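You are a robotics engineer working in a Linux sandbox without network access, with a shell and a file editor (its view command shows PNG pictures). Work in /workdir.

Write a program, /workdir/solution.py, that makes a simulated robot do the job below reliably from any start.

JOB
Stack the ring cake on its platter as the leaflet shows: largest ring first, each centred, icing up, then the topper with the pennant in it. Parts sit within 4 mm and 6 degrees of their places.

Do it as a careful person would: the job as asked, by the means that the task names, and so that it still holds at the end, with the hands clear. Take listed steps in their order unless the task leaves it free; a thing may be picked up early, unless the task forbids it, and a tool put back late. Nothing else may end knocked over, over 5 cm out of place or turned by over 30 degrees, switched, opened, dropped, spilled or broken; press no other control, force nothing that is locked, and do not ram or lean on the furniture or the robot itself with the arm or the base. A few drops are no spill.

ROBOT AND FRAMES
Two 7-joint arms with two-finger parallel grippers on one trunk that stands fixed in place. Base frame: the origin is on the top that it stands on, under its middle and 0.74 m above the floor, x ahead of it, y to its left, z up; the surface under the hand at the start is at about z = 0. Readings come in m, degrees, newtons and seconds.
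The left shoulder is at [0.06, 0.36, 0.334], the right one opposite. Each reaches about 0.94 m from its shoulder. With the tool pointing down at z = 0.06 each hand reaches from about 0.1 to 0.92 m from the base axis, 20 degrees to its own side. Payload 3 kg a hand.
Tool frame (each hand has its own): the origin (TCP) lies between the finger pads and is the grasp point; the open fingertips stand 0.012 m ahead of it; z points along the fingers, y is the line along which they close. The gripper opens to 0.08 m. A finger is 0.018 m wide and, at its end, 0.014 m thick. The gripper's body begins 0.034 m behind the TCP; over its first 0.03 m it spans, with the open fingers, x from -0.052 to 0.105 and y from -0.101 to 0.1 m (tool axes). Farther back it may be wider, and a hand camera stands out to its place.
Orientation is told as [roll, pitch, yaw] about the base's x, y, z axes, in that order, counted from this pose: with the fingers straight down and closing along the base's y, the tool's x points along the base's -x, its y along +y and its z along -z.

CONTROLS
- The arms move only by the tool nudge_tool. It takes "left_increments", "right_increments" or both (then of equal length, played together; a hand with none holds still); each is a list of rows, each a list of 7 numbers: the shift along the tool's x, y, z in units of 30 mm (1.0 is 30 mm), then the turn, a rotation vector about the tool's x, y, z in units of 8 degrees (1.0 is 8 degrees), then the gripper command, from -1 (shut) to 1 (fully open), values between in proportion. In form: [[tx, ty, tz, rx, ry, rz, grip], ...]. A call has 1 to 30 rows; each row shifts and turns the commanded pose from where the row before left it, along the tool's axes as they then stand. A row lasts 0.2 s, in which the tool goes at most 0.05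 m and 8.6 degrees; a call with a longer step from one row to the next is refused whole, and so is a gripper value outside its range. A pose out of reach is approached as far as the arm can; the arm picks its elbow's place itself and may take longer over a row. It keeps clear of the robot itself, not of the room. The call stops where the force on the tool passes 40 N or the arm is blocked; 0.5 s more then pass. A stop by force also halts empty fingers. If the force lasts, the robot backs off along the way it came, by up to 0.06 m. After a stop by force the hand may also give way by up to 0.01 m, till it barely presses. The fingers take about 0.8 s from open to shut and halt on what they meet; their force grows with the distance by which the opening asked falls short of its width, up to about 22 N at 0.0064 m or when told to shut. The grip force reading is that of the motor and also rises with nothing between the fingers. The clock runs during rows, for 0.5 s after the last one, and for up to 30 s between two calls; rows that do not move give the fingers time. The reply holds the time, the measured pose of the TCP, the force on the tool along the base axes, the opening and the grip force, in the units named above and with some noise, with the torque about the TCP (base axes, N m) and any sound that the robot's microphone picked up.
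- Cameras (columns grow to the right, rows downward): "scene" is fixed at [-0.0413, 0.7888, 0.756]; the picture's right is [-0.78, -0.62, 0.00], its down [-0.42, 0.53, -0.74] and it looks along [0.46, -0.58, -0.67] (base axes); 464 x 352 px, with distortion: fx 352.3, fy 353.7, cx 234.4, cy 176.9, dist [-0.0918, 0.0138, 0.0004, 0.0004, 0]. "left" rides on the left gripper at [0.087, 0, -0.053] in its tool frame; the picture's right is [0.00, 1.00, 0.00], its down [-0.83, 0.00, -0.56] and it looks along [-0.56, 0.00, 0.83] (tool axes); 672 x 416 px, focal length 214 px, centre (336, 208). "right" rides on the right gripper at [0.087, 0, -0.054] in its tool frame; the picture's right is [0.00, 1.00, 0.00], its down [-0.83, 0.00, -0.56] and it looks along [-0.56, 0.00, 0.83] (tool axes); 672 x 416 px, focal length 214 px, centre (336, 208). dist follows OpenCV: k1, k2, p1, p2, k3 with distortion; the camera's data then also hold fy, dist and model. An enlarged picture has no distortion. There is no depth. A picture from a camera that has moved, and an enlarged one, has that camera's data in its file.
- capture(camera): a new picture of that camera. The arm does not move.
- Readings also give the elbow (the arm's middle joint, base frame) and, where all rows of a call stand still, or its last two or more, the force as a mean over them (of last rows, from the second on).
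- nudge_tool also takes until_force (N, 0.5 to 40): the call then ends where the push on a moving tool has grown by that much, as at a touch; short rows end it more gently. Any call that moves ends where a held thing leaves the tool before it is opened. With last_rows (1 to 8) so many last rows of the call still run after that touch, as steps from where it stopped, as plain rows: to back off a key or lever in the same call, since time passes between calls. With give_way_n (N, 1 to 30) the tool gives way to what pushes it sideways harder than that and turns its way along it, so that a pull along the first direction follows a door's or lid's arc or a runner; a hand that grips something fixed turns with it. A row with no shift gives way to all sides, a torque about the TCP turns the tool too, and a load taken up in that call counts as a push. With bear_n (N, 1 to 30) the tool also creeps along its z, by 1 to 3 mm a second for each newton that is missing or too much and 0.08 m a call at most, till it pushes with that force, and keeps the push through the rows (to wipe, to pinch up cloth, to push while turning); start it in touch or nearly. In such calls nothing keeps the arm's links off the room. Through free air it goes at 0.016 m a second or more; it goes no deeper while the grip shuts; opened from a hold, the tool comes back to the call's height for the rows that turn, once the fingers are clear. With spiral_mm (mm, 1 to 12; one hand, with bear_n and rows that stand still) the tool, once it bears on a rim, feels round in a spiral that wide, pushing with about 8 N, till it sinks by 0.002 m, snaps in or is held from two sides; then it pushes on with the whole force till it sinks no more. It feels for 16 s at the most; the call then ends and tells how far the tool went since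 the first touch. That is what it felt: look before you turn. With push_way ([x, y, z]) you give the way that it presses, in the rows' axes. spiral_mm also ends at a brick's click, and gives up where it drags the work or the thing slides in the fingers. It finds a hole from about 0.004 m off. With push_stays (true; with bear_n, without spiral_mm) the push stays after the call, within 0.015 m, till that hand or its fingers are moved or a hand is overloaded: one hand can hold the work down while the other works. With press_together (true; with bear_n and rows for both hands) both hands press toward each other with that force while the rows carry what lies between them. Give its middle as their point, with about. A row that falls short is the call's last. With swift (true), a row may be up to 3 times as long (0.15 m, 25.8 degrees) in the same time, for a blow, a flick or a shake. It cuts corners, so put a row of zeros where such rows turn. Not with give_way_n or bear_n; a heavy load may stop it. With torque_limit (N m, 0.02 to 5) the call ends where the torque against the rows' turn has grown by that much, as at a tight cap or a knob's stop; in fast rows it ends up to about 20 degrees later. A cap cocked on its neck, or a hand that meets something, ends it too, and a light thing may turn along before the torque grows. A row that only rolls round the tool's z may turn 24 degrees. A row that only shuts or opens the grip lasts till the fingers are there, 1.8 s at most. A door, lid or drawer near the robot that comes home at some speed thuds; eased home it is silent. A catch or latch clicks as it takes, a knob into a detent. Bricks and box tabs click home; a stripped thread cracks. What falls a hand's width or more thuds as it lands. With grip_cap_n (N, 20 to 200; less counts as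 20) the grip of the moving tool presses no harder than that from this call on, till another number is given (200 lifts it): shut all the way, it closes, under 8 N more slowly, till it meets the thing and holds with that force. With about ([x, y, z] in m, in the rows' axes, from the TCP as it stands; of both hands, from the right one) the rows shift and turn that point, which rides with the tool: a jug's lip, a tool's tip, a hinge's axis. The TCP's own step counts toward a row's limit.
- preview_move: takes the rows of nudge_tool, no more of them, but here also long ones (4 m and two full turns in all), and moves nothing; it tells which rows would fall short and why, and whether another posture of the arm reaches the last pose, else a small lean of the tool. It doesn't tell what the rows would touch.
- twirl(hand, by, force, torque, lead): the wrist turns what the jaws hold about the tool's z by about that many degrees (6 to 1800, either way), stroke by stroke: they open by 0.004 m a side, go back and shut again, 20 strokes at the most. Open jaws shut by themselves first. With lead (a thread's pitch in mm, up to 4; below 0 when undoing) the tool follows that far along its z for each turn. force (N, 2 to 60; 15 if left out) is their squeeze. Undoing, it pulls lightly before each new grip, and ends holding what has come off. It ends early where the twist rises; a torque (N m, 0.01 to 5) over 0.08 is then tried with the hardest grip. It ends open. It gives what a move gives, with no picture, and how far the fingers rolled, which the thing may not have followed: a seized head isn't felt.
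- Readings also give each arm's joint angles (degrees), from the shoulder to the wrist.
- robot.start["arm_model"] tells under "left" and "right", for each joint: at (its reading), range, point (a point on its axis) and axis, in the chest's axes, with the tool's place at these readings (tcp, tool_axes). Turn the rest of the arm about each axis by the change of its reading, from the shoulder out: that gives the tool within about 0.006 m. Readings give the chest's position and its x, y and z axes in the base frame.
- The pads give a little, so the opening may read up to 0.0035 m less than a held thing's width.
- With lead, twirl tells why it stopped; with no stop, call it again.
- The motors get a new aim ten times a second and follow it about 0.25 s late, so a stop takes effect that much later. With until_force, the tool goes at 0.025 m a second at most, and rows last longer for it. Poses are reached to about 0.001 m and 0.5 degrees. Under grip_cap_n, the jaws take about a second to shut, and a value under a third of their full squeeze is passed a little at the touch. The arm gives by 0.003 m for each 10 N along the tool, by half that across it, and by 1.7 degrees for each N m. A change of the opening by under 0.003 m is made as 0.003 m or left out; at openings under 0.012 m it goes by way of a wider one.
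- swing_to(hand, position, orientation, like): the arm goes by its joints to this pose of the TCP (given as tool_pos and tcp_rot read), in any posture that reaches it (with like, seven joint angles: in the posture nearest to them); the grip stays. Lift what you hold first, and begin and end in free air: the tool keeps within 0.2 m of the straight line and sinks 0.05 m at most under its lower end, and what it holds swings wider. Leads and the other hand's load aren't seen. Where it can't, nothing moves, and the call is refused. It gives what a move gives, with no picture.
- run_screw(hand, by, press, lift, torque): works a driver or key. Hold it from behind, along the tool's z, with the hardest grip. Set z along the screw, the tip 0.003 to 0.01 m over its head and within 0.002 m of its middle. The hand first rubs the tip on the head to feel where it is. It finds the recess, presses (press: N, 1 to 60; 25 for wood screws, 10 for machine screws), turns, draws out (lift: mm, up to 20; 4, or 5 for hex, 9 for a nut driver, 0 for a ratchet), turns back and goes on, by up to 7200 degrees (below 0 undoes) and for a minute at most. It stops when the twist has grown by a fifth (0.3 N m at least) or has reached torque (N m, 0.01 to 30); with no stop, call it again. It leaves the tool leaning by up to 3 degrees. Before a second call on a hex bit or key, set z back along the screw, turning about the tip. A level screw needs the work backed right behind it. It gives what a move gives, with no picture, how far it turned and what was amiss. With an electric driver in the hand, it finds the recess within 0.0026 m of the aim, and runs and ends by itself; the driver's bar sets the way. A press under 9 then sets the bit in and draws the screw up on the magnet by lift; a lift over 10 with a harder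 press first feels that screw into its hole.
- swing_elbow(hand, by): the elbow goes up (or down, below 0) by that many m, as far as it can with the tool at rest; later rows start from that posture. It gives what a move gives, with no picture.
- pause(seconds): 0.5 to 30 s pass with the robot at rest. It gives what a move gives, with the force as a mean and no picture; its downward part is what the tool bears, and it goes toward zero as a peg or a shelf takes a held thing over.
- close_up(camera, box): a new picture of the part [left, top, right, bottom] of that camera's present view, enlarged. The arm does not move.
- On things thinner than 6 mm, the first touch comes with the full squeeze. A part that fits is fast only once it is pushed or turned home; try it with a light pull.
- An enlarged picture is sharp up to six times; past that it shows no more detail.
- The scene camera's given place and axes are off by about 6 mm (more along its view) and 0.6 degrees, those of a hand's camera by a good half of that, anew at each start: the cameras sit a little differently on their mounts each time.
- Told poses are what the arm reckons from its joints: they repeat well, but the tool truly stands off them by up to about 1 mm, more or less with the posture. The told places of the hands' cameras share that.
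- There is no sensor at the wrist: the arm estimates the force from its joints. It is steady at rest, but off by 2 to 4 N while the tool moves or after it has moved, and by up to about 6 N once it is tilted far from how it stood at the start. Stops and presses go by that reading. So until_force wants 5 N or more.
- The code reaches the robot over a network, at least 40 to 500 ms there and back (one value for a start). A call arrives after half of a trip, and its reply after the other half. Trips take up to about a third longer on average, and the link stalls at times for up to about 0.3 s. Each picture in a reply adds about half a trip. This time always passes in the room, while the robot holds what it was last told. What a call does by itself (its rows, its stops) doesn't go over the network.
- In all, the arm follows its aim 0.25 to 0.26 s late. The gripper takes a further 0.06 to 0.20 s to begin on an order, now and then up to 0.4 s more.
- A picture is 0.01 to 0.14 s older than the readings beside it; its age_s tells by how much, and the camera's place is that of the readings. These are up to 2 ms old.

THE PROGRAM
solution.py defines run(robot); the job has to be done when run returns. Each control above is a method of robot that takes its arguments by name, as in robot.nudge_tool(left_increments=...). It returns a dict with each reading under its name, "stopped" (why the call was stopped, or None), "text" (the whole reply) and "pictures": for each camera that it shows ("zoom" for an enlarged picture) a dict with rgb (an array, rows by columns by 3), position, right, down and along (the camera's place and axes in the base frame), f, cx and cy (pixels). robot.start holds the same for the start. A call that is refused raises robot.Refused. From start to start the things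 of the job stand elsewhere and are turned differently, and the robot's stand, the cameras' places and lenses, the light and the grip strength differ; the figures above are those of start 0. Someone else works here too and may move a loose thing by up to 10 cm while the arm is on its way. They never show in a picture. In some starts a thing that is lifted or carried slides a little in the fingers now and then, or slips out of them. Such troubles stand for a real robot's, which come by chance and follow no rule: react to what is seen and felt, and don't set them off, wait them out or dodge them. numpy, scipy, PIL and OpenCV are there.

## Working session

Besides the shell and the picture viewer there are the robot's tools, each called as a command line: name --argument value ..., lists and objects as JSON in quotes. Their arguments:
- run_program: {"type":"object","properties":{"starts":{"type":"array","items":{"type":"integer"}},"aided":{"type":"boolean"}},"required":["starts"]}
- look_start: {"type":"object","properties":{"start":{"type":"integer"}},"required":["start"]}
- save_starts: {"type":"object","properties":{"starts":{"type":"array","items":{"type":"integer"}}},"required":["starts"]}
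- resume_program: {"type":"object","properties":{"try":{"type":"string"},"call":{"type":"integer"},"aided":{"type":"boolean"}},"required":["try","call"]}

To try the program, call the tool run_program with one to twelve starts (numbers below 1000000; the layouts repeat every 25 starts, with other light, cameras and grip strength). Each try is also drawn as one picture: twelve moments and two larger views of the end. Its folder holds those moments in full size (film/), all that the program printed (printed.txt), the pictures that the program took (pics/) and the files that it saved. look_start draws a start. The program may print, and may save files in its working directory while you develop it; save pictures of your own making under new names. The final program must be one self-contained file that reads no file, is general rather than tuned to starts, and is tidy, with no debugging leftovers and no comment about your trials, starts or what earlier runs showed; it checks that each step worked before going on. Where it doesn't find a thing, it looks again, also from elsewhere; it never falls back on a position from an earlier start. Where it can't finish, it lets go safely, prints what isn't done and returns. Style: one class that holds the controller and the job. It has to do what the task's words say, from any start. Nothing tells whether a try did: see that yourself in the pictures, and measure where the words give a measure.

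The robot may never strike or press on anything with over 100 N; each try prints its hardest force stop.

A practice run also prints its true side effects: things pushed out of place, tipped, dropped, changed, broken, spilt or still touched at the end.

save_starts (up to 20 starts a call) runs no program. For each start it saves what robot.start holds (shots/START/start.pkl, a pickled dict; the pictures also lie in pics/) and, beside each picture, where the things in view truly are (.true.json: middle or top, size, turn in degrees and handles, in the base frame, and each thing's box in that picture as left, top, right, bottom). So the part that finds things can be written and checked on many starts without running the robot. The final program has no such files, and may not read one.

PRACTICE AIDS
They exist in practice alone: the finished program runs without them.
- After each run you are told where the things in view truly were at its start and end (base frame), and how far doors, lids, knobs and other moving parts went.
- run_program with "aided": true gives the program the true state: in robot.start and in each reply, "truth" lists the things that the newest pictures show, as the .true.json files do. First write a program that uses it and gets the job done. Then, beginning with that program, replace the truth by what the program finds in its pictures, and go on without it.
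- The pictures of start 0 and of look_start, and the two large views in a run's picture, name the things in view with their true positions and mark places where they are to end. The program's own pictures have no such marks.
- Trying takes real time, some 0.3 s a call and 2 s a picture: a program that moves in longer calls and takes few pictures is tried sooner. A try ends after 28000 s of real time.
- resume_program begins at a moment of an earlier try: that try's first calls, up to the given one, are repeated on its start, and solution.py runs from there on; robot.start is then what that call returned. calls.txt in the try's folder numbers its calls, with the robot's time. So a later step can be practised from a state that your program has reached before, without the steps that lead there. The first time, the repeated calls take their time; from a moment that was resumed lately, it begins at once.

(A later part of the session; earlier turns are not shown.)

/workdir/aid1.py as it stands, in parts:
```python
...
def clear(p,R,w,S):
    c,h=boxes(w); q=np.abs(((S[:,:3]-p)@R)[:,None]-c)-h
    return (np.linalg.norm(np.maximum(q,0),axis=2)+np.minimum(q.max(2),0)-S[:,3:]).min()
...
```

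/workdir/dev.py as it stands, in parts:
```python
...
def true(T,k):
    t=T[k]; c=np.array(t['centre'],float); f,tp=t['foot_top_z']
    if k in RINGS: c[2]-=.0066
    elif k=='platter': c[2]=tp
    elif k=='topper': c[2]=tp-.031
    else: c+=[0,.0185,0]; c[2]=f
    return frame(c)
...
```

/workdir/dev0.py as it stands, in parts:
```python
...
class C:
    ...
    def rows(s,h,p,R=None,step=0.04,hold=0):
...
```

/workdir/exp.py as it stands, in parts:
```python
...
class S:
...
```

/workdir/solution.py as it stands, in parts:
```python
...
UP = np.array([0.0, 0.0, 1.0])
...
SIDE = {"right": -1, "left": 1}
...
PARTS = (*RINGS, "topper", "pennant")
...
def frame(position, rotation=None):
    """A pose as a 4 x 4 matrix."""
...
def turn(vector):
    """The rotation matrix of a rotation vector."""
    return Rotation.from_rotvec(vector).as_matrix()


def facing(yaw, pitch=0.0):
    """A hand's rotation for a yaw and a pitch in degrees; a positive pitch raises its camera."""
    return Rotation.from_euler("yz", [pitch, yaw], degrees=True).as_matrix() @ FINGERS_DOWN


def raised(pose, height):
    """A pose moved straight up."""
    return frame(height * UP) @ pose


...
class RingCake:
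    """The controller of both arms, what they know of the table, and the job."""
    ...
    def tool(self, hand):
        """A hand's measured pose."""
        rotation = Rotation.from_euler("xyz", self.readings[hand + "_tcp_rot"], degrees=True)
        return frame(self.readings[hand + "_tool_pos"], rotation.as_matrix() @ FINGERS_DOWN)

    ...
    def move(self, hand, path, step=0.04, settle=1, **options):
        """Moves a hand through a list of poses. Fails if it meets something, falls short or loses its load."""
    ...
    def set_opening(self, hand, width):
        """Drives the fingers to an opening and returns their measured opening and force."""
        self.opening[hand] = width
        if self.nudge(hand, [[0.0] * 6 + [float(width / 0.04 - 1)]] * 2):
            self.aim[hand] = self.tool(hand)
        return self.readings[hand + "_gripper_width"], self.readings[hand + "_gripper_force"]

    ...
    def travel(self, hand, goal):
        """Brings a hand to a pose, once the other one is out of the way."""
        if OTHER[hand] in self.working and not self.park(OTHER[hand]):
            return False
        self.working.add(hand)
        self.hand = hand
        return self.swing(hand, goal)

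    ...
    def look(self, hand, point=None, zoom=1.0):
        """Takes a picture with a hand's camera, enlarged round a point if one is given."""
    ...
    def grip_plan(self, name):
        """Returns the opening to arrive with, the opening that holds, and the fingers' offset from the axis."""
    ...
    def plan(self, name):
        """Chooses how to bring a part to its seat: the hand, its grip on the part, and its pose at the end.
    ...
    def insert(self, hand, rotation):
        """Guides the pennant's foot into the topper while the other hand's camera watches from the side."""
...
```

```bash
cd /workdir; cat exp.py | head -70; echo ......; cat exp2.py; echo ......; cat exp4.py; ls runs/02[0-9]*/printed.txt runs/030*/printed.txt | head -30; for f in runs/028*/printed.txt runs/029*/printed.txt runs/030*/printed.txt; do echo $f; tail -n 2 $f | cut -c1-420; done
```

```text
import sys,time,pickle; sys.path.insert(0,'/workdir')
from job import *
from dev import true
class S:
    def __init__(s,robot): s.r=robot; s.Refused=robot.Refused; s.T={}; s.phase=''; s.ev=[]; s.upd(robot.start); s.free=None; s.n=0
    def upd(s,r):
        for t in r.get('truth',[]):
            k=t['name'].split()[-1]
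            if k=='ring':
                if t['size'][2]>.02: continue
                k=int(round(max(t['size'])*100)*10)
            if k in s.T and k!=getattr(s,'free',0):
                d=np.subtract(t['centre'],s.T[k]['centre'])*1000
                if np.abs(d[:2]).max()>(3.5 if k==60 else 2.5): s.ev.append((s.phase,k,d.round().astype(int).tolist()))
            s.T[k]=t
    def __getattr__(s,m):
        if m in('free',): raise AttributeError
        f=getattr(s.r,m)
        def call(**kw): r=f(**kw); s.upd(r); return r
        return call
def setup(robot,k):
    j=RingCake(SimpleNamespace(start=pickle.load(open(f'/workdir/shots/{k}/start.pkl','rb')))); j.robot=s=S(robot); j.readings=robot.start; j.aim={h:j.tool(h) for h in HANDS}; j.working={'left'}
    j.fixtures=np.array([[.535+z/2,.095+y,z,0] for y in np.arange(-0.225,0.23,0.015) for z in np.arange(0,0.27,0.015)]); return j,s
def run(robot,N=240,seed=2):
    out=open('exp.txt','w',buffering=1); rng=np.random.default_rng(seed); j,s=setup(robot,9); stats={}
    j.opening['left']=.055; j.move('left',[raised(j.aim['left'],-.0006)])
    for w in(.0581,.0612,.078): j.set_opening('left',w)
    j.move('left',[raised(j.aim['left'],.04)])
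    def sync(): j.things={k:true(s.T,k) for k in (*PARTS,'platter') if k in s.T}
    def restack():
        for _ in range(6):
            sync(); bad=[k for k in RINGS[:-1] if k in j.things and np.abs((j.things[k]-j.seat(k))[:3,3]).max()>(.006 if k<80 else .009)]
            if not bad: return True
            k=bad[0]
            if k==70 and 60 not in bad[1:] and False: pass
            if s.T[k]['tilt']>10: print('tilted',k,s.T[k]); return False
            j.stack=[r for r in RINGS if r>k]; goal=None
            if k>60 and j.things[60][2,3]>.1: k=60; goal=np.array([.36,.42,.005])
            p=j.plan(k)
            if not p: print('no plan',k,s.T[k]); return False
            h,g,rel=p; s.free=k; j.opening[h]=j.grip_plan(k)[0]; j.travel(h,raised(g,.04)); j.move(h,[g],step=.01); j.take_hold(h,k); j.held[h]=(k,np.linalg.inv(j.tool(h))@j.things[k])
            for _ in range(3): j.move(h,[raised(g,.03)],step=.012)
            to=j.over_seat(h,rel[:3,:3],.003) if goal is None else frame(goal+[0,0,.002]-facing(0,10)@j.held[h][1][:3,3],facing(0,10))
            any(j.cross(h,raised(to,.02)) for _ in range(4)); any(j.move(h,[to],step=.005) for _ in range(3)); j.let_go(h,k); s.free=None
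        return False
    h=None
    for n in range(N):
        s.phase='restack'
        if s.ev or n==0:
            if not restack(): break
            h=None
        s.ev=[]; sync()
        if h is None or n%12==0:
            h,pitch,yaw=[('left',10,-40),('left',18,-40),('right',0,110),('right',0,20)][rng.integers(4)]
            if j.working=={h}: j.move(h,[raised(j.aim[h],.03)])
            j.opening[h]=.078; j.travel(h,raised(j.grasp(60,j.things[60][:3,3],yaw,pitch),.03)); y=yaw
        mode='ABCD'[rng.integers(4)]; gap={'A':rng.uniform(.0003,.0012),'B':rng.uniform(.002,.003),'C':rng.uniform(.0003,.0012),'D':rng.uniform(-.0006,0)}[mode]
        z=.025+9*.013; g0=j.grasp(60,np.r_[j.things[60][:2,3],z],y,pitch); y=yaw+rng.uniform(-6,6); tilt=np.r_[rng.normal(0,.012,2),0]
        c=np.r_[j.things[70][:2,3]+rng.normal(0,.0005,2),z+gap]; g1=frame(c,turn(tilt))@frame(-c)@j.grasp(60,c,y,pitch)
        s.phase='go'; j.move(h,[g0],step=.01)
        s.phase='close'; j.set_opening(h,.055)
        s.phase='lower'; s.free=60; any(j.move(h,[raised(g0,.005),raised(g1,.004),raised(g1,.002),g1]) for _ in range(3)); s.free=None; f=j.readings[h+'_wrist_force'][2]
        if mode in'CD': s.phase='ease'; j.set_opening(h,.0581)
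        s.phase='open'; j.set_opening(h,.078)
        st=stats.setdefault(mode,[0,0]); st[0]+=1; st[1]+=bool(s.ev)
        line=' '.join(map(str,(n,h,pitch,round(y),mode,'gap %.1f'%(gap*1000),np.degrees(tilt[:2]).round(1),f,s.T[60]['yaw'],s.T[70]['yaw'],j.readings['time'],s.ev[:3])))
        print(line,file=out)
        if s.ev: print(line); j.move(h,[raised(j.aim[h],.04)])
    print(n,stats)
......
import sys,time,pickle; sys.path.insert(0,'/workdir')
from exp import *
def run(robot,N=45,seed=4):
    import os
    for slot,(K,PH) in enumerate([(60,15),(60,15),(50,0),(50,15),(70,0),(70,15)]):
        try: os.mkdir(f'/workdir/slots/{slot}'); break
        except FileExistsError: pass
    seed+=slot; print('K',K,'phase',PH)
    B=K+10; out=open('exp.txt','w',buffering=1); rng=np.random.default_rng(seed); j=RingCake(robot); j.robot=s=S(robot); stats={}
    y0=s.T['board']['centre'][1]; j.fixtures=np.array([[.535+z/2,y0+y,z,0] for y in np.arange(-0.225,0.23,0.015) for z in np.arange(0,0.27,0.015)])
    j.travel('right',frame([.42,-.1,.28],facing(0,22))); j.look('right'); j.travel('left',frame([.42,.34,.28],facing(0,22))); j.look('left')
    def sync(): j.things={k:true(s.T,k) for k in (*PARTS,'platter') if k in s.T}
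    flat=lambda k:min(s.T[k]['tilt'],180-s.T[k]['tilt'])<6
    def bring(k,goal):
        sync(); j.seat=lambda n:frame(goal); j.stack=[]
        ob=j.obstacles; j.obstacles=lambda *ig:ob(*ig,B,K,'platter'); p=j.plan(k); j.obstacles=ob
        if not p: print('no plan',k,s.T[k]); return False
        h,g,rel=p; c=j.things[k][:3,3]; ya=lambda T:np.degrees(np.arctan2(-T[1,0],-T[0,0]))
        if k==K: rel=frame(rel[:3,3],turn(np.radians((PH-(s.T[K]['yaw']+ya(rel)-ya(g)-s.T[B]['yaw'])+15)%30-15)*UP)@rel[:3,:3])
        if not flat(k):
            o=j.things[B if k==K else K][:3,3]; o=o if np.hypot(*(c-o)[:2])<.07 else home; a=np.degrees(np.arctan2(*(c-o)[1::-1]))
            h,g=max(((hh,j.grasp(k,c+[0,0,.002],a+d,0)) for hh in HANDS for d in(0,180)),key=lambda x:j.ease(*x)); rel=frame(goal,g[:3,:3])
        s.free=k; j.opening[h]=j.grip_plan(k)[0]; j.travel(h,raised(g,.04)); j.move(h,[g],step=.01); j.take_hold(h,k); j.held[h]=(k,np.linalg.inv(j.tool(h))@j.things[k])
        for _ in range(3): j.move(h,[raised(g,.03)],step=.012)
        to=j.over_seat(h,rel[:3,:3],.004 if flat(k) else .015); any(j.cross(h,raised(to,.02)) for _ in range(4)); any(j.move(h,[to],step=.005) for _ in range(3)); pre=(s.T[k]['centre'],s.T[k]['tilt'],s.T[B]['centre']); j.let_go(h,k); s.free=None; sync(); print('  bring',h,k,goal.round(3),pre,'->',s.T[k]['centre'],s.T[k]['tilt'],s.T[B]['centre'],file=out); return True
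    sync()
    if K==50 and np.linalg.norm((j.things[50]-j.things[150])[:2,3])<.05: print('nested')
    home=j.things['platter'][:3,3].copy(); h=None; spare=j.things[B][:3,3].copy()
    for n in range(N):
        s.phase='restack'; sync()
        if s.ev or n==0:
            ok=False
            for _ in range(8):
                sync(); d=j.things[K][:3,3]-j.things[B][:3,3]
                if not flat(K): r=bring(K,spare)
                elif np.linalg.norm(j.things[B][:3,3]-home)>.025: r=bring(K,spare) if np.hypot(*d[:2])<.09 else bring(B,home)
                elif np.linalg.norm(d-.013*UP)>.007: r=bring(K,j.things[B][:3,3]+.013*UP)
                else: ok=True; break
                if not r: break
            if not ok: print('stuck',s.T[K],s.T[B]); break
            h=None
        s.ev=[]; sync()
        if h is None or n%12==0:
            h,pitch,yaw=[('right',0,110),('right',0,20),('right',10,60)][rng.integers(3)]
            if j.working=={h}: j.move(h,[raised(j.aim[h],.03)])
            j.opening[h]=j.grip_plan(K)[0]; j.travel(h,raised(j.grasp(K,j.things[K][:3,3],yaw,pitch),.03)); y=yaw
        mode=['A','C1'][rng.integers(2)]; gap=rng.uniform(0,.001)
        tip=.001; z=.025+.013; g0=j.grasp(K,np.r_[j.things[K][:2,3],z+tip],yaw,pitch); y=yaw+(PH-(s.T[K]['yaw']-s.T[B]['yaw'])+15)%30-15+rng.uniform(-4,4); tilt=np.r_[rng.normal(0,.01,2),0]
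        c=np.r_[j.things[B][:2,3]+rng.normal(0,.0005,2),z+gap+tip]; g1=frame(c,turn(tilt))@frame(-c)@j.grasp(K,c,y,pitch)
        s.phase='go'; j.move(h,[g0],step=.01)
        s.phase='close'; j.set_opening(h,K/1000-.005); f=j.readings[h+'_gripper_force']
        st=stats.setdefault('close',[0,0]); st[0]+=1; st[1]+=bool(s.ev); clean=not s.ev
        if clean:
            s.phase='lift'; s.free=K; any(j.move(h,[raised(g0,.006),raised(g1,.002),g1]) for _ in range(3)); s.free=None; clean=not s.ev
            st=stats.setdefault('lift',[0,0]); st[0]+=1; st[1]+=bool(s.ev)
        before=np.subtract(s.T[K]['centre'],s.T[B]['centre'])
        if mode[0]=='C': s.phase='ease'; j.set_opening(h,K/1000-.0019)
        s.phase='open'; j.set_opening(h,j.grip_plan(K)[0])
        if clean: st=stats.setdefault(mode,[0,0]); st[0]+=1; st[1]+=bool(s.ev)
        line=' '.join(map(str,(n,h,pitch,round(y),mode,'gap %.1f'%(gap*1000),(before*1000).round(),(np.subtract(s.T[K]['centre'],s.T[B]['centre'])*1000).round(),np.degrees(tilt[:2]).round(1),f,s.T[K]['yaw'],s.T[B]['yaw'],j.readings['time'],s.ev[:3])))
        print(line,file=out)
        if s.ev: j.move(h,[raised(j.aim[h],.04)])
        if sum(v[1] for v in stats.values())>=4: break
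    print(n,stats)
......
from dev import *
def run(robot):
    sys.stdout=open('out.txt','w',buffering=1); spy=Spy(robot); j=resumed(spy,[('031_start22',383,'pennant')]); spy.held='pennant'; h='right'
    def state():
        t=spy.T['pennant']; y=np.radians(t['yaw']); f=np.array([np.cos(y),np.sin(y),0]); return np.array(t['centre']),f,t
    j.find('pennant'); p0=j.things['pennant']; c,f,t=state(); sgn=np.sign(np.cross(f,p0[:3,2])[2]); print(t,p0[:3,1],p0[:3,2])
    for what,out,z,pitch,force,rel,way in (('flag',.018,.064,0,6,0,1),('flag',.018,.064,0,6,90,-1),('flag',.018,.064,0,14,0,1),('stick',0,.045,0,6,0,-1),('stick',0,.045,-10,6,0,1),('stick',0,.03,-20,6,0,-1),('knob',0,.082,-10,6,0,1),('flag',.018,.064,-10,3,0,-1)):
        c,f,t=state(); a=sgn*np.cross(UP,f); spot=c-.0185*f+out*f+(z-.0425)*a; spot[2]=.008
        hd=np.degrees(np.arctan2(f[1],f[0]))+180+rel
        h,R=max(((hh,facing(hd,pitch)) for hh in HANDS),key=lambda q:j.ease(q[0],frame(spot,q[1])))
        start=frame(spot-TIP_AHEAD*R[:,2],R); j.opening[h]=0
        if not j.travel(h,raised(start,.02)): print('no travel'); continue
        j.lower(h,[raised(start,-.008)],.004); z0=j.tool(h)[2,3]
        j.move(h,[frame(.04*way*f)@j.aim[h]],step=.004,bear_n=force); z1=j.tool(h)[2,3]; j.aim[h]=j.tool(h); j.move(h,[raised(j.aim[h],.06)]); j.look(h)
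        c2,f2,t2=state(); print(what,pitch,force,rel,way,'z',round(z0,4),round(z1,4),'moved',round(1000*(c2-c)@f*way),round(1000*(c2-c)@a),'yaw',t2['yaw']-t['yaw'])
runs/020_start9/printed.txt
runs/021_start9/printed.txt
runs/022_start9/printed.txt
runs/023_start9/printed.txt
runs/024_start9/printed.txt
runs/025_start9/printed.txt
runs/026_start9/printed.txt
runs/027_start9/printed.txt
runs/028_start0/printed.txt
runs/028_start1/printed.txt
runs/028_start2/printed.txt
runs/028_start3/printed.txt
runs/028_start4/printed.txt
runs/028_start5/printed.txt
runs/029_start14/printed.txt
runs/029_start3/printed.txt
runs/029_start7/printed.txt
runs/030_start0/printed.txt
runs/030_start1/printed.txt
runs/030_start2/printed.txt
runs/028_start0/printed.txt
stuck {'name': 'almond cake ring', 'centre': [0.185, 0.169, 0.01], 'size': [0.05, 0.05, 0.013], 'yaw': 180.0, 'tilt': 172, 'foot_top_z': [0.0, 0.02]} {'name': 'almond cake ring', 'centre': [0.366, 0.247, 0.032], 'size': [0.06, 0.06, 0.013], 'yaw': 164.0, 'tilt': 0, 'foot_top_z': [0.025, 0.038]}
3 {'close': [3, 1], 'lift': [2, 0], 'C1': [1, 0], 'A': [1, 0]}
runs/028_start1/printed.txt
K 70 phase 0
7 {'close': [8, 1], 'lift': [7, 1], 'A': [4, 2], 'C1': [2, 0]}
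runs/028_start2/printed.txt
K 60 phase 15
44 {'close': [45, 0], 'lift': [45, 0], 'C1': [21, 0], 'A': [24, 0]}
runs/028_start3/printed.txt
K 60 phase 15
44 {'close': [45, 0], 'lift': [45, 0], 'C1': [23, 0], 'A': [22, 0]}
runs/028_start4/printed.txt
K 70 phase 15
44 {'close': [45, 0], 'lift': [45, 0], 'C1': [26, 0], 'A': [19, 0]}
runs/028_start5/printed.txt
nested
44 {'close': [45, 0], 'lift': [45, 0], 'C1': [27, 0], 'A': [18, 0]}
runs/029_start14/printed.txt
       ~~~^^^^^^^^^
KeyError: 'board'
runs/029_start3/printed.txt
tilted {'name': 'almond cake ring', 'centre': [0.406, -0.187, 0.023], 'size': [0.05, 0.05, 0.013], 'yaw': -100.0, 'tilt': 32, 'foot_top_z': [-0.001, 0.046]}
50 {5: 5, 6.5: 9, 8: 19} {5: [0.0, 1.0, 1.6, 3.1, 4.2], 6.5: [0.0, 0.8, 1.7, 3.1, 7.6], 8: [0.0, 0.0, 2.1, 4.1, 21.1]}
runs/029_start7/printed.txt
38 8 [(0.0625, 3.0, -9, ''), (0.0614, 0.1, -39, 'STOP'), (0.0614, 0.1, -39, ''), (0.0614, 0.0, -39, ''), (0.0614, 0.1, -19, 'STOP'), (0.0614, 0.0, -18, ''), (0.0614, 0.0, -18, '')]
70 {8: 4, 5: 10, 6.5: 16} {8: [0.0, 1.5, 2.2, 2.8, 8.6], 5: [0.6, 0.9, 1.2, 1.9, 2.9], 6.5: [0.8, 1.3, 1.9, 2.6, 3.7]}
runs/030_start0/printed.txt
tilted {'name': 'almond cake ring', 'centre': [0.425, -0.165, 0.02], 'size': [0.05, 0.05, 0.013], 'yaw': -72.0, 'tilt': 21, 'foot_top_z': [0.004, 0.036]}
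50 {2.5: 2, 3.5: 0, 4.5: 1} {2.5: [0.0, 0.1, 0.9, 1.4, 1.7], 'sink2.5': [0.0, 2.3, 11.5, 20.7, 23.0], 3.5: [0.9, 0.9, 1.2, 1.6, 1.7], 'sink3.5': [4.0, 4.0, 4.0, 4.0, 4.0], 4.5: [0.8, 0.9, 1.7, 2.4, 2.9], 'sink4.5': [2.0, 2.0, 2.0, 2.0, 2.0]}
runs/030_start1/printed.txt
64 3.5 [(0.0398, 8.4, -6, 'STOP'), (0.0449, 21.5, -10, ''), (0.046, 0.0, -36, '')]
50 {2.5: 3, 3.5: 8, 4.5: 13} {2.5: [0.0, 0.1, 1.3, 3.1, 16.3], 'sink2.5': [1.0, 1.0, 1.0, 30.0, 31.0], 3.5: [0.0, 0.5, 1.4, 3.8, 21.5], 'sink3.5': [0.0, 1.0, 1.5, 30.0, 30.0], 4.5: [0.0, 0.9, 1.8, 3.6, 19.0], 'sink4.5': [0.0, 1.0, 1.0, 26.5, 30.0]}
runs/030_start2/printed.txt
63 3.2 [(0.0543, 3.2, -9, 'STOP'), (0.057, 0.1, -38, '')]
60 {3.2: 16, 4.2: 20, 5.2: 10} {3.2: [0.0, 0.6, 1.3, 2.1, 3.2], 'sink3.2': [1.0, 1.0, 1.0, 26.3, 30.0], 4.2: [0.0, 0.9, 1.6, 2.3, 12.3], 'sink4.2': [0.0, 0.0, 1.0, 3.0, 31.0], 5.2: [0.1, 1.2, 1.7, 2.4, 21.6], 'sink5.2': [0.0, 0.1, 1.0, 1.0, 31.0]}
```

```bash
cd /workdir; cat > exp6.py <<'E'
import sys,collections; sys.path.insert(0,'/workdir')
from exp import *
def close(j,h,K,mode):
    g=lambda w:float(w/40-1); row=lambda w,z=0.:[0.,0.,z,0.,0.,0.,g(w)]; j.opening[h]=(K-5)/1000
    if mode=='A': j.nudge(h,[row(K-5)]*2)
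    if mode=='B': j.nudge(h,[row(K-1.9)]*2); j.nudge(h,[row(K-5)]*2)
    if mode=='C': j.nudge(h,[row(K+1.2)]*2); j.nudge(h,[row(K-1.9)]*2); j.nudge(h,[row(K-5)]*2)
    if mode=='D': j.nudge(h,[row(K+1.2)]*2); j.nudge(h,[row(K-5)]*2)
    j.nudge(h,[row(K-5)]*2)
def run(robot,modes='ABCD',N=8,Ks=(70,60,50)):
    out=open('exp.txt','w',buffering=1); rng=np.random.default_rng(0); j=RingCake(robot); j.robot=s=S(robot)
    y0=s.T[150]['centre'][1]+.35; j.fixtures=np.array([[.535+z/2,y0+y,z,0] for y in np.arange(-0.225,0.23,0.015) for z in np.arange(0,0.27,0.015)])
    j.travel('right',frame([.42,-.1,.28],facing(0,22))); j.look('right'); j.travel('left',frame([.42,.34,.28],facing(0,22))); j.look('left')
    def sync(): j.things={k:true(s.T,k) for k in (*PARTS,'platter') if k in s.T}
    nudge=j.nudge; log=[]
    def spy(h,rows,**o):
        r=nudge(h,rows,**o); log.append((round(j.readings[h+'_gripper_width']*1000,1),j.readings[h+'_gripper_force'],'S' if r else '')); return r
    j.nudge=spy
    for K in Ks:
        sync(); p=j.plan(K)
        if not p: print('no plan',K); continue
        h,g,_=p; j.opening[h]=j.grip_plan(K)[0]; j.travel(h,raised(j.things[K]@g,.04)); j.look(h); st=collections.defaultdict(lambda:[0,0,0,0,0.])
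        for n in range(N*len(modes)):
            sync(); mode=modes[n%len(modes)]
            if s.T[K]['tilt']>6: print('tilted'); break
            g0=frame(np.r_[rng.normal(0,.0004,2),0])@frame(np.r_[j.things[K][:2,3],.005])@g; j.move(h,[g0],step=.01); log.clear(); close(j,h,K,mode); j.aim[h]=g0
            any(j.move(h,[raised(g0,.03)],step=.012) for _ in range(2)); L=list(log); up=s.T[K]['centre'][2]>.03
            if up: any(j.move(h,[raised(g0,.002)],step=.012) for _ in range(2))
            j.set_opening(h,j.grip_plan(K)[0]); j.move(h,[raised(g0,.02)],settle=0)
            q=st[mode]; q[0]+=1; q[1]+=any(x[2] for x in L); q[2]+=max(x[1] for x in L)>6; q[3]+=not up; q[4]=max(q[4],max(x[1] for x in L))
            print(K,mode,up,L,file=out)
        print(K,h,'n,stops,hard,lost,maxF',dict(st))
E
printf 'import sys; sys.path.insert(0,"/workdir")\nimport exp6\ndef run(robot): exp6.run(robot)\n' > solution.py
```

```text
(no output)
```

run_program --starts '[220,17,52]' --aided true

```text
start 220: the program ran to its end; ended at 1201 s after 788 calls; force stops 2, the hardest at 40 N; side effects: none; picture: runs/054_start220/film.png
truly, at the start (base frame, m): almond cake ring middle [0.44, -0.205, 0.012], turned -90.0 degrees; almond cake ring middle [0.445, -0.025, 0.012], turned -90.0 degrees; almond cake ring middle [0.45, 0.495, 0.012], turned -90.0 degrees; almond cake ring middle [0.285, 0.055, 0.012], turned -90.0 degrees; almond cake ring middle [0.31, 0.435, 0.012], turned -90.0 degrees; almond cake ring middle [0.295, -0.09, 0.012], turned -90.0 degrees; almond cake ring middle [0.29, -0.225, 0.012], turned -90.0 degrees; almond cake ring middle [0.47, 0.12, 0.012], turned -90.0 degrees; almond cake ring middle [0.465, 0.36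, 0.012], turned -90.0 degrees; almond cake ring middle [0.33, 0.548, 0.012], turned -90.0 degrees; almond cake ring middle [0.44, -0.205, 0.012], turned -90.0 degrees; striped cake topper middle [0.485, 0.275, 0.029], turned -90.0 degrees; cake pennant middle [0.485, 0.19, 0.046], turned -90.0 degrees; ring cake leaflet middle [0.63, 0.145, 0.133], turned -90.0 degrees; cake platter middle [0.3, 0.25, 0.015], turned -90.0 degrees; pastry board middle [0.36, 0.145, 0.013], turned -90.0 degrees
truly, at the end (base frame, m): almond cake ring middle [0.44, -0.205, 0.012], turned -90.0 degrees; almond cake ring middle [0.445, -0.025, 0.012], turned -90.0 degrees; almond cake ring middle [0.45, 0.495, 0.012], turned -90.0 degrees; almond cake ring middle [0.285, 0.055, 0.012], turned -90.0 degrees; almond cake ring middle [0.31, 0.435, 0.012], turned -90.0 degrees; almond cake ring middle [0.295, -0.09, 0.012], turned -90.0 degrees; almond cake ring middle [0.29, -0.225, 0.012], turned -90.0 degrees; almond cake ring middle [0.47, 0.12, 0.012], turned -90.0 degrees; almond cake ring middle [0.452, 0.373, 0.012], turned -75.0 degrees; almond cake ring middle [0.303, 0.541, 0.012], turned -95.0 degrees; almond cake ring middle [0.449, -0.211, 0.012], turned -105.0 degrees; striped cake topper middle [0.485, 0.275, 0.029], turned -90.0 degrees; cake pennant middle [0.484, 0.189, 0.046], turned -89.0 degrees; yellow t-shirt middle [0.356, -0.375, 0.045], its own corners (two of the hem, then the upper outer ends) [[0.354, -0.438, 0.007], [0.351, -0.386, 0.006], [0.452, -0.319, 0.006], [0.273, -0.424, 0.006]], the middle of its top edge [0.38, -0.322, 0.021], 16% lying open; washing trug middle [0.36, -0.377, 0.035], turned -90.0 degrees; pastry board middle [0.36, 0.145, 0.013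], turned -90.0 degrees
70 left n,stops,hard,lost,maxF {'A': [8, 8, 4, 5, 16.8], 'B': [8, 8, 6, 2, 11.4], 'C': [8, 8, 4, 2, 9.4], 'D': [8, 8, 3, 2, 8.2]}
60 left n,stops,hard,lost,maxF {'A': [8, 6, 3, 3, 9.8], 'B': [8, 8, 2, 2, 8.7], 'C': [8, 7, 2, 0, 7.7], 'D': [8, 8, 2, 2, 8.1]}
50 right n,stops,hard,lost,maxF {'A': [8, 5, 4, 1, 19.5], 'B': [8, 5, 4, 0, 14.6], 'C': [8, 3, 4, 2, 9.3], 'D': [8, 3, 4, 3, 10.8]}

start 17: the program ran to its end; ended at 1109 s after 781 calls; force stops 3, the hardest at 40 N; side effects: none; picture: runs/054_start17/film.png
truly, at the start (base frame, m): almond cake ring middle [0.44, -0.255, 0.012], turned -90.0 degrees; almond cake ring middle [0.445, -0.075, 0.012], turned -90.0 degrees; almond cake ring middle [0.45, 0.445, 0.012], turned -90.0 degrees; almond cake ring middle [0.285, 0.005, 0.012], turned -90.0 degrees; almond cake ring middle [0.31, 0.385, 0.012], turned -90.0 degrees; almond cake ring middle [0.295, -0.14, 0.012], turned -90.0 degrees; almond cake ring middle [0.273, -0.285, 0.012], turned -170.0 degrees; almond cake ring middle [0.47, 0.07, 0.012], turned -90.0 degrees; almond cake ring middle [0.465, 0.31, 0.012], turned -90.0 degrees; almond cake ring middle [0.33, 0.498, 0.012], turned -90.0 degrees; almond cake ring middle [0.44, -0.255, 0.012], turned -90.0 degrees; striped cake topper middle [0.485, 0.225, 0.029], turned -90.0 degrees; cake pennant middle [0.485, 0.14, 0.046], turned -90.0 degrees; ring cake leaflet middle [0.63, 0.095, 0.133], turned -90.0 degrees; cake platter middle [0.3, 0.2, 0.015], turned -90.0 degrees; pastry board middle [0.36, 0.095, 0.013], turned -90.0 degrees
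truly, at the end (base frame, m): almond cake ring middle [0.44, -0.255, 0.012], turned -90.0 degrees; almond cake ring middle [0.445, -0.075, 0.012], turned -90.0 degrees; almond cake ring middle [0.45, 0.445, 0.012], turned -90.0 degrees; almond cake ring middle [0.285, 0.005, 0.012], turned -90.0 degrees; almond cake ring middle [0.31, 0.385, 0.012], turned -90.0 degrees; almond cake ring middle [0.295, -0.14, 0.012], turned -90.0 degrees; almond cake ring middle [0.273, -0.285, 0.012], turned -170.0 degrees; almond cake ring middle [0.47, 0.07, 0.012], turned -90.0 degrees; almond cake ring middle [0.467, 0.316, 0.012], turned -105.0 degrees; almond cake ring middle [0.324, 0.499, 0.012], turned -94.0 degrees; almond cake ring middle [0.436, -0.257, 0.011], turned -76.0 degrees; striped cake topper middle [0.485, 0.225, 0.029], turned -90.0 degrees; cake pennant middle [0.484, 0.139, 0.046], turned -90.0 degrees; yellow t-shirt middle [0.356, -0.425, 0.045], its own corners (two of the hem, then the upper outer ends) [[0.354, -0.488, 0.007], [0.351, -0.436, 0.006], [0.452, -0.369, 0.006], [0.273, -0.474, 0.006]], the middle of its top edge [0.38, -0.372, 0.021], 16% lying open; washing trug middle [0.36, -0.427, 0.035], turned -90.0 degrees; pastry board middle [0.36, 0.095, 0.013], turned -90.0 degrees
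70 left n,stops,hard,lost,maxF {'A': [8, 7, 4, 3, 8.9], 'B': [8, 8, 5, 3, 8.5], 'C': [8, 6, 6, 3, 12.8], 'D': [8, 7, 4, 2, 15.7]}
60 left n,stops,hard,lost,maxF {'A': [8, 7, 3, 4, 9.5], 'B': [8, 8, 3, 1, 10.4], 'C': [8, 8, 3, 6, 9.5], 'D': [8, 8, 4, 3, 13.2]}
50 right n,stops,hard,lost,maxF {'A': [8, 8, 5, 5, 13.3], 'B': [8, 7, 4, 3, 9.7], 'C': [8, 8, 6, 3, 11.4], 'D': [8, 8, 0, 1, 4.0]}

start 52: the program ran to its end; ended at 1182 s after 797 calls; force stops 0; side effects: none; picture: runs/054_start52/film.png
truly, at the start (base frame, m): almond cake ring middle [0.44, -0.205, 0.012], turned -90.0 degrees; almond cake ring middle [0.445, -0.025, 0.012], turned -90.0 degrees; almond cake ring middle [0.45, 0.495, 0.012], turned -90.0 degrees; almond cake ring middle [0.285, 0.055, 0.012], turned -90.0 degrees; almond cake ring middle [0.31, 0.435, 0.012], turned -90.0 degrees; almond cake ring middle [0.295, -0.09, 0.012], turned -90.0 degrees; almond cake ring middle [0.29, -0.225, 0.012], turned -90.0 degrees; almond cake ring middle [0.47, 0.12, 0.012], turned -90.0 degrees; almond cake ring middle [0.448, 0.346, 0.012], turned 7.0 degrees; almond cake ring middle [0.33, 0.548, 0.012], turned -90.0 degrees; almond cake ring middle [0.44, -0.205, 0.012], turned -90.0 degrees; striped cake topper middle [0.485, 0.275, 0.029], turned -90.0 degrees; cake pennant middle [0.485, 0.19, 0.046], turned -90.0 degrees; ring cake leaflet middle [0.63, 0.145, 0.133], turned -90.0 degrees; cake platter middle [0.3, 0.25, 0.015], turned -90.0 degrees; pastry board middle [0.36, 0.145, 0.013], turned -90.0 degrees
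truly, at the end (base frame, m): almond cake ring middle [0.44, -0.205, 0.012], turned -90.0 degrees; almond cake ring middle [0.445, -0.025, 0.012], turned -90.0 degrees; almond cake ring middle [0.45, 0.495, 0.012], turned -90.0 degrees; almond cake ring middle [0.285, 0.055, 0.012], turned -90.0 degrees; almond cake ring middle [0.31, 0.435, 0.012], turned -90.0 degrees; almond cake ring middle [0.295, -0.09, 0.012], turned -90.0 degrees; almond cake ring middle [0.29, -0.225, 0.012], turned -90.0 degrees; almond cake ring middle [0.47, 0.12, 0.012], turned -90.0 degrees; almond cake ring middle [0.447, 0.349, 0.012], turned -5.0 degrees; almond cake ring middle [0.318, 0.545, 0.012], turned -85.0 degrees; almond cake ring middle [0.444, -0.212, 0.012], turned -91.0 degrees; yellow t-shirt middle [0.356, -0.375, 0.045], its own corners (two of the hem, then the upper outer ends) [[0.354, -0.439, 0.007], [0.351, -0.386, 0.006], [0.452, -0.319, 0.006], [0.273, -0.424, 0.006]], the middle of its top edge [0.38, -0.322, 0.021], 16% lying open; washing trug middle [0.36, -0.377, 0.035], turned -90.0 degrees; pastry board middle [0.36, 0.145, 0.013], turned -90.0 degrees; ring cake leaflet middle [0.63, 0.145, 0.133], turned -90.0 degrees
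70 left n,stops,hard,lost,maxF {'A': [8, 7, 3, 1, 11.4], 'B': [8, 8, 2, 0, 9.1], 'C': [8, 8, 2, 1, 7.5], 'D': [8, 5, 0, 0, 4.3]}
60 left n,stops,hard,lost,maxF {'A': [8, 8, 3, 0, 10.0], 'B': [8, 8, 3, 1, 9.2], 'C': [8, 7, 0, 0, 3.9], 'D': [8, 8, 2, 2, 8.0]}
50 right n,stops,hard,lost,maxF {'A': [8, 8, 3, 0, 11.3], 'B': [8, 8, 1, 0, 10.1], 'C': [8, 8, 2, 0, 10.5], 'D': [8, 6, 0, 0, 3.4]}
```

```bash
cd /workdir; cp job.py solution.py; for m in A B C D; do grep "^60 $m" runs/054_start220/exp.txt | head -6; done
```

```text
60 A False [(53.2, 3.0, 'S'), (53.4, 3.7, ''), (55.1, 0.1, '')]
60 A True [(55.9, 3.6, ''), (55.6, 2.2, ''), (56.2, 4.2, '')]
60 A True [(53.7, 2.9, 'S'), (53.6, 2.6, ''), (54.0, 2.7, '')]
60 A False [(48.8, 7.6, 'S'), (55.3, 0.0, ''), (55.5, 0.2, '')]
60 A True [(48.8, 7.3, 'S'), (55.4, 2.4, ''), (55.0, 0.7, '')]
60 A False [(48.8, 7.9, 'S'), (50.1, 9.8, ''), (54.7, 0.1, '')]
60 B True [(56.4, 2.1, ''), (53.6, 2.3, 'S'), (53.3, 1.4, ''), (53.3, 1.5, '')]
60 B True [(58.0, 0.0, ''), (54.3, 2.9, 'S'), (54.2, 2.5, ''), (54.6, 3.3, '')]
60 B False [(57.8, 0.5, ''), (48.9, 8.7, 'S'), (55.4, 0.1, ''), (54.5, 0.1, '')]
60 B True [(58.5, 0.2, ''), (49.0, 8.0, 'S'), (54.9, 0.1, ''), (55.4, 1.2, '')]
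60 B True [(58.0, 0.4, ''), (54.0, 1.3, 'S'), (54.0, 2.0, ''), (53.6, 1.0, '')]
60 B False [(58.0, 0.5, ''), (51.0, 0.9, 'S'), (55.3, 0.0, ''), (54.7, 0.0, '')]
60 C True [(61.4, 0.0, ''), (58.4, 0.3, ''), (53.4, 2.1, 'S'), (52.6, 1.8, ''), (53.8, 1.5, '')]
60 C True [(61.4, 0.2, ''), (58.2, 0.1, ''), (54.1, 3.1, 'S'), (54.1, 3.1, ''), (54.3, 3.4, '')]
60 C True [(61.5, 0.0, ''), (58.6, 0.2, ''), (55.6, 2.4, ''), (55.9, 2.8, ''), (55.8, 2.8, '')]
60 C True [(61.5, 0.0, ''), (58.5, 0.1, ''), (53.6, 1.6, 'S'), (53.6, 1.8, ''), (53.3, 1.8, '')]
60 C True [(61.6, 0.1, ''), (58.6, 0.2, ''), (55.3, 1.2, ''), (55.4, 1.2, 'S'), (55.0, 1.0, '')]
60 C True [(61.7, 0.1, ''), (58.0, 0.3, ''), (48.9, 7.3, 'S'), (55.9, 2.8, ''), (55.8, 2.4, '')]
60 D False [(60.8, 0.0, ''), (52.9, 2.6, 'S'), (55.3, 0.0, ''), (54.5, 0.0, 'S'), (54.5, 0.0, '')]
60 D False [(60.8, 0.1, ''), (65.0, 0.1, 'S'), (52.8, 2.9, 'S'), (55.3, 0.0, '')]
60 D True [(61.0, 0.1, ''), (52.9, 3.0, 'S'), (53.0, 2.5, ''), (55.8, 3.0, '')]
60 D True [(61.4, 0.1, ''), (48.8, 7.4, 'S'), (55.1, 0.8, ''), (55.1, 1.1, '')]
60 D True [(61.1, 0.0, ''), (52.6, 2.5, 'S'), (54.9, 0.2, ''), (55.0, 1.0, '')]
60 D True [(61.0, 0.1, ''), (52.9, 2.5, 'S'), (53.2, 3.2, ''), (54.6, 3.2, '')]
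```

```bash
cd /workdir; cat > t47.py <<'E'
import glob,collections,numpy as np
D=collections.defaultdict(lambda:[0,0,0]); rows=[]
for f in sorted(glob.glob('runs/054*/exp.txt')):
    for l in open(f):
        K,mode,up,L=l.split(' ',3); K=int(K); L=eval(L); n={'A':2,'B':3,'C':4,'D':3}[mode]; pre,lift=L[:n],L[n:]
        dw=pre[-1][0]-(K-5); F=pre[-1][1]; rows.append((f[10:-8],K,dw,F,pre[-1][2],up=='True',pre[-2][0]-(K-5),pre[-2][1],pre[-2][2],lift))
        a='<-3' if dw<-3 else '-3..-1' if dw<-1 else '-1..-.3' if dw<-.3 else '-.3...6' if dw<.65 else '>.6'
        b='<.6' if F<=.6 else '.6-1.2' if F<=1.2 else '1.2-2' if F<=2 else '2-2.7' if F<=2.7 else '2.7-4' if F<=4 else '>4'
        q=D[a,b]; q[0]+=1; q[1]+=up!='True'; q[2]+=any(x[2] for x in lift)
for k in sorted(D): print(k,'n,lost,stop in lift',D[k])
for r in rows:
    if not r[5] and r[2]>-2 and r[3]>.6: print(r[0],r[1],'prev %.1f %.1f%s'%r[6:9],'last %.1f %.1f%s'%r[2:5],r[9])
E
python3 t47.py
```

```text
('-.3...6', '.6-1.2') n,lost,stop in lift [19, 3, 1]
('-.3...6', '1.2-2') n,lost,stop in lift [32, 1, 0]
('-.3...6', '2-2.7') n,lost,stop in lift [17, 1, 0]
('-.3...6', '2.7-4') n,lost,stop in lift [15, 2, 4]
('-.3...6', '<.6') n,lost,stop in lift [52, 32, 7]
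('-.3...6', '>4') n,lost,stop in lift [2, 0, 1]
('-1..-.3', '.6-1.2') n,lost,stop in lift [17, 0, 0]
('-1..-.3', '1.2-2') n,lost,stop in lift [18, 0, 0]
('-1..-.3', '2-2.7') n,lost,stop in lift [10, 0, 0]
('-1..-.3', '2.7-4') n,lost,stop in lift [8, 0, 0]
('-1..-.3', '<.6') n,lost,stop in lift [4, 0, 0]
('-1..-.3', '>4') n,lost,stop in lift [1, 1, 0]
('-3..-1', '.6-1.2') n,lost,stop in lift [1, 0, 0]
('-3..-1', '1.2-2') n,lost,stop in lift [26, 4, 0]
('-3..-1', '2-2.7') n,lost,stop in lift [7, 0, 0]
('-3..-1', '2.7-4') n,lost,stop in lift [8, 3, 0]
('-3..-1', '>4') n,lost,stop in lift [3, 2, 0]
('<-3', '1.2-2') n,lost,stop in lift [1, 1, 0]
('<-3', '<.6') n,lost,stop in lift [2, 2, 0]
('<-3', '>4') n,lost,stop in lift [11, 6, 0]
('>.6', '1.2-2') n,lost,stop in lift [3, 3, 2]
('>.6', '2-2.7') n,lost,stop in lift [4, 2, 1]
('>.6', '2.7-4') n,lost,stop in lift [14, 2, 1]
('>.6', '>4') n,lost,stop in lift [13, 1, 1]
tart17 70 prev -5.7 7.7S last 0.9 1.6 [(64.0, 1.8, 'S'), (65.1, 0.1, '')]
tart17 70 prev -5.7 0.7S last 1.7 4.5 [(64.7, 0.1, 'S'), (64.7, 0.0, '')]
tart17 70 prev -6.1 7.8S last -1.8 15.7 [(64.7, 0.0, '')]
tart17 60 prev 0.0 0.1S last 1.2 2.8 [(55.4, 0.0, '')]
tart17 60 prev -5.5 8.6S last -1.2 2.0 [(55.0, 0.1, '')]
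tart17 60 prev 0.0 0.1S last 1.2 1.9 [(55.0, 0.0, '')]
tart17 60 prev 0.8 1.0S last 1.2 2.2 [(55.0, 0.0, 'S'), (55.4, 0.0, '')]
tart17 60 prev -5.1 9.1S last -1.2 1.7 [(55.4, 0.1, '')]
tart17 50 prev 0.2 0.1S last 0.6 1.5 [(44.5, 0.1, '')]
tart17 50 prev -1.3 2.6S last -1.7 2.0 [(46.0, 0.0, '')]
tart17 50 prev 0.2 3.0 last 0.2 3.5S [(39.4, 8.7, 'S'), (45.2, 0.1, '')]
tart220 70 prev -5.5 10.1S last -0.1 0.9 [(65.4, 0.0, '')]
tart220 70 prev -1.9 3.0S last -1.6 3.7 [(64.7, 0.0, '')]
tart220 70 prev -2.3 2.9S last 1.3 2.4 [(64.6, 0.1, '')]
tart220 70 prev -1.8 2.6S last 0.3 0.9 [(58.9, 7.4, 'S'), (64.7, 0.0, '')]
tart220 60 prev -1.8 3.0S last -1.6 3.7 [(55.1, 0.1, '')]
tart220 50 prev -5.0 10.8S last 0.8 1.3 [(40.3, 10.6, 'S'), (44.9, 0.0, '')]
tart220 50 prev 0.6 4.0 last 0.5 3.9 [(44.6, 0.1, 'S'), (44.6, 0.0, '')]
tart220 50 prev 1.1 3.6 last 1.0 3.2 [(43.6, 0.0, 'S'), (43.6, 0.0, '')]
tart220 50 prev 1.5 4.2 last -0.5 6.3S [(44.6, 0.0, '')]
tart52 60 prev -7.4 7.8S last 0.6 0.7 [(54.9, 0.0, '')]
tart52 60 prev -7.7 8.0S last -0.1 2.3 [(54.9, 0.0, '')]
```

```bash
cd /workdir; cat > exp7.py <<'E'
import sys,collections; sys.path.insert(0,'/workdir')
from exp import *
def close(j,h,hold):
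    calm=0
    for _ in range(8):
        w,f=j.set_opening(h,hold)
        calm=(calm+1)*(w>hold-.002 and .6<f<3 and not j.readings['stopped'])
        if calm==2: return True
    return False
def run(robot,modes=(5,4),N=7,Ks=(70,60,50)):
    out=open('exp.txt','w',buffering=1); rng=np.random.default_rng(0); j=RingCake(robot); j.robot=s=S(robot)
    y0=s.T[150]['centre'][1]+.35; j.fixtures=np.array([[.535+z/2,y0+y,z,0] for y in np.arange(-0.225,0.23,0.015) for z in np.arange(0,0.27,0.015)])
    j.travel('right',frame([.42,-.1,.28],facing(0,22))); j.look('right'); j.travel('left',frame([.42,.34,.28],facing(0,22))); j.look('left')
    def sync(): j.things={k:true(s.T,k) for k in (*PARTS,'platter') if k in s.T}
    nudge=j.nudge; log=[]
    def spy(h,rows,**o):
        r=nudge(h,rows,**o); log.append((round(j.readings[h+'_gripper_width']*1000,1),j.readings[h+'_gripper_force'],'S' if r else '',round((s.T[K]['centre'][2]-j.tool(h)[2,3])*1000))); return r
    K=70; j.nudge=spy
    for K in Ks:
        sync(); p=j.plan(K)
        if not p: print('no plan',K); continue
        h,g,_=p; j.opening[h]=j.grip_plan(K)[0]; j.travel(h,raised(j.things[K]@g,.04)); j.look(h); st=collections.defaultdict(lambda:[0,0,0,0,0,0]); P=j.things[K]
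        for n in range(N*len(modes)):
            sync(); mode=modes[n%len(modes)]
            if s.T[K]['tilt']>6 or np.linalg.norm((j.things[K]-P)[:3,3])>.02: print('astray',s.T[K]); break
            g0=frame(np.r_[rng.normal(0,.0004,2),0])@frame(np.r_[j.things[K][:2,3],.005])@g; g1=frame(np.r_[P[:2,3],.005])@g
            j.move(h,[raised(g0,.02),g0],step=.01); log.clear(); ok=close(j,h,(K-mode)/1000); m=len(log)
            any(j.move(h,[raised(g0,.03)],step=.012) for _ in range(2)); up=s.T[K]['centre'][2]>.03; kept=False
            if up:
                far=frame([-.02,-.03*SIDE[h],.08],turn(.3*UP)); far=frame(g1[:3,3]+far[:3,3],far[:3,:3]@g1[:3,:3])
                any(j.move(h,[raised(g1,.07),far,raised(g1,.07),far,raised(g1,.07),far,raised(g1,.07),raised(g1,.03)],step=.028) for _ in range(1)); kept=s.T[K]['centre'][2]>.03
                if kept: any(j.move(h,[raised(g1,.03),raised(g1,.003)],step=.004) for _ in range(2))
            L=list(log); j.set_opening(h,j.grip_plan(K)[0]); j.move(h,[raised(g0,.03)],settle=0)
            q=st[mode]; q[0]+=1; q[1]+=not ok; q[2]+=m; q[3]+=not up; q[4]+=up and not kept; q[5]+=any(x[2] for x in L[m:])
            print(K,mode,ok,up,kept,L[:m],L[m:],file=out)
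        print(K,h,'n,notcalm,calls,lost at lift,lost in carry,stops',dict(st))
E
printf 'import sys; sys.path.insert(0,"/workdir")\nimport exp7\ndef run(robot): exp7.run(robot)\n' > solution.py
```

```text
(no output)
```

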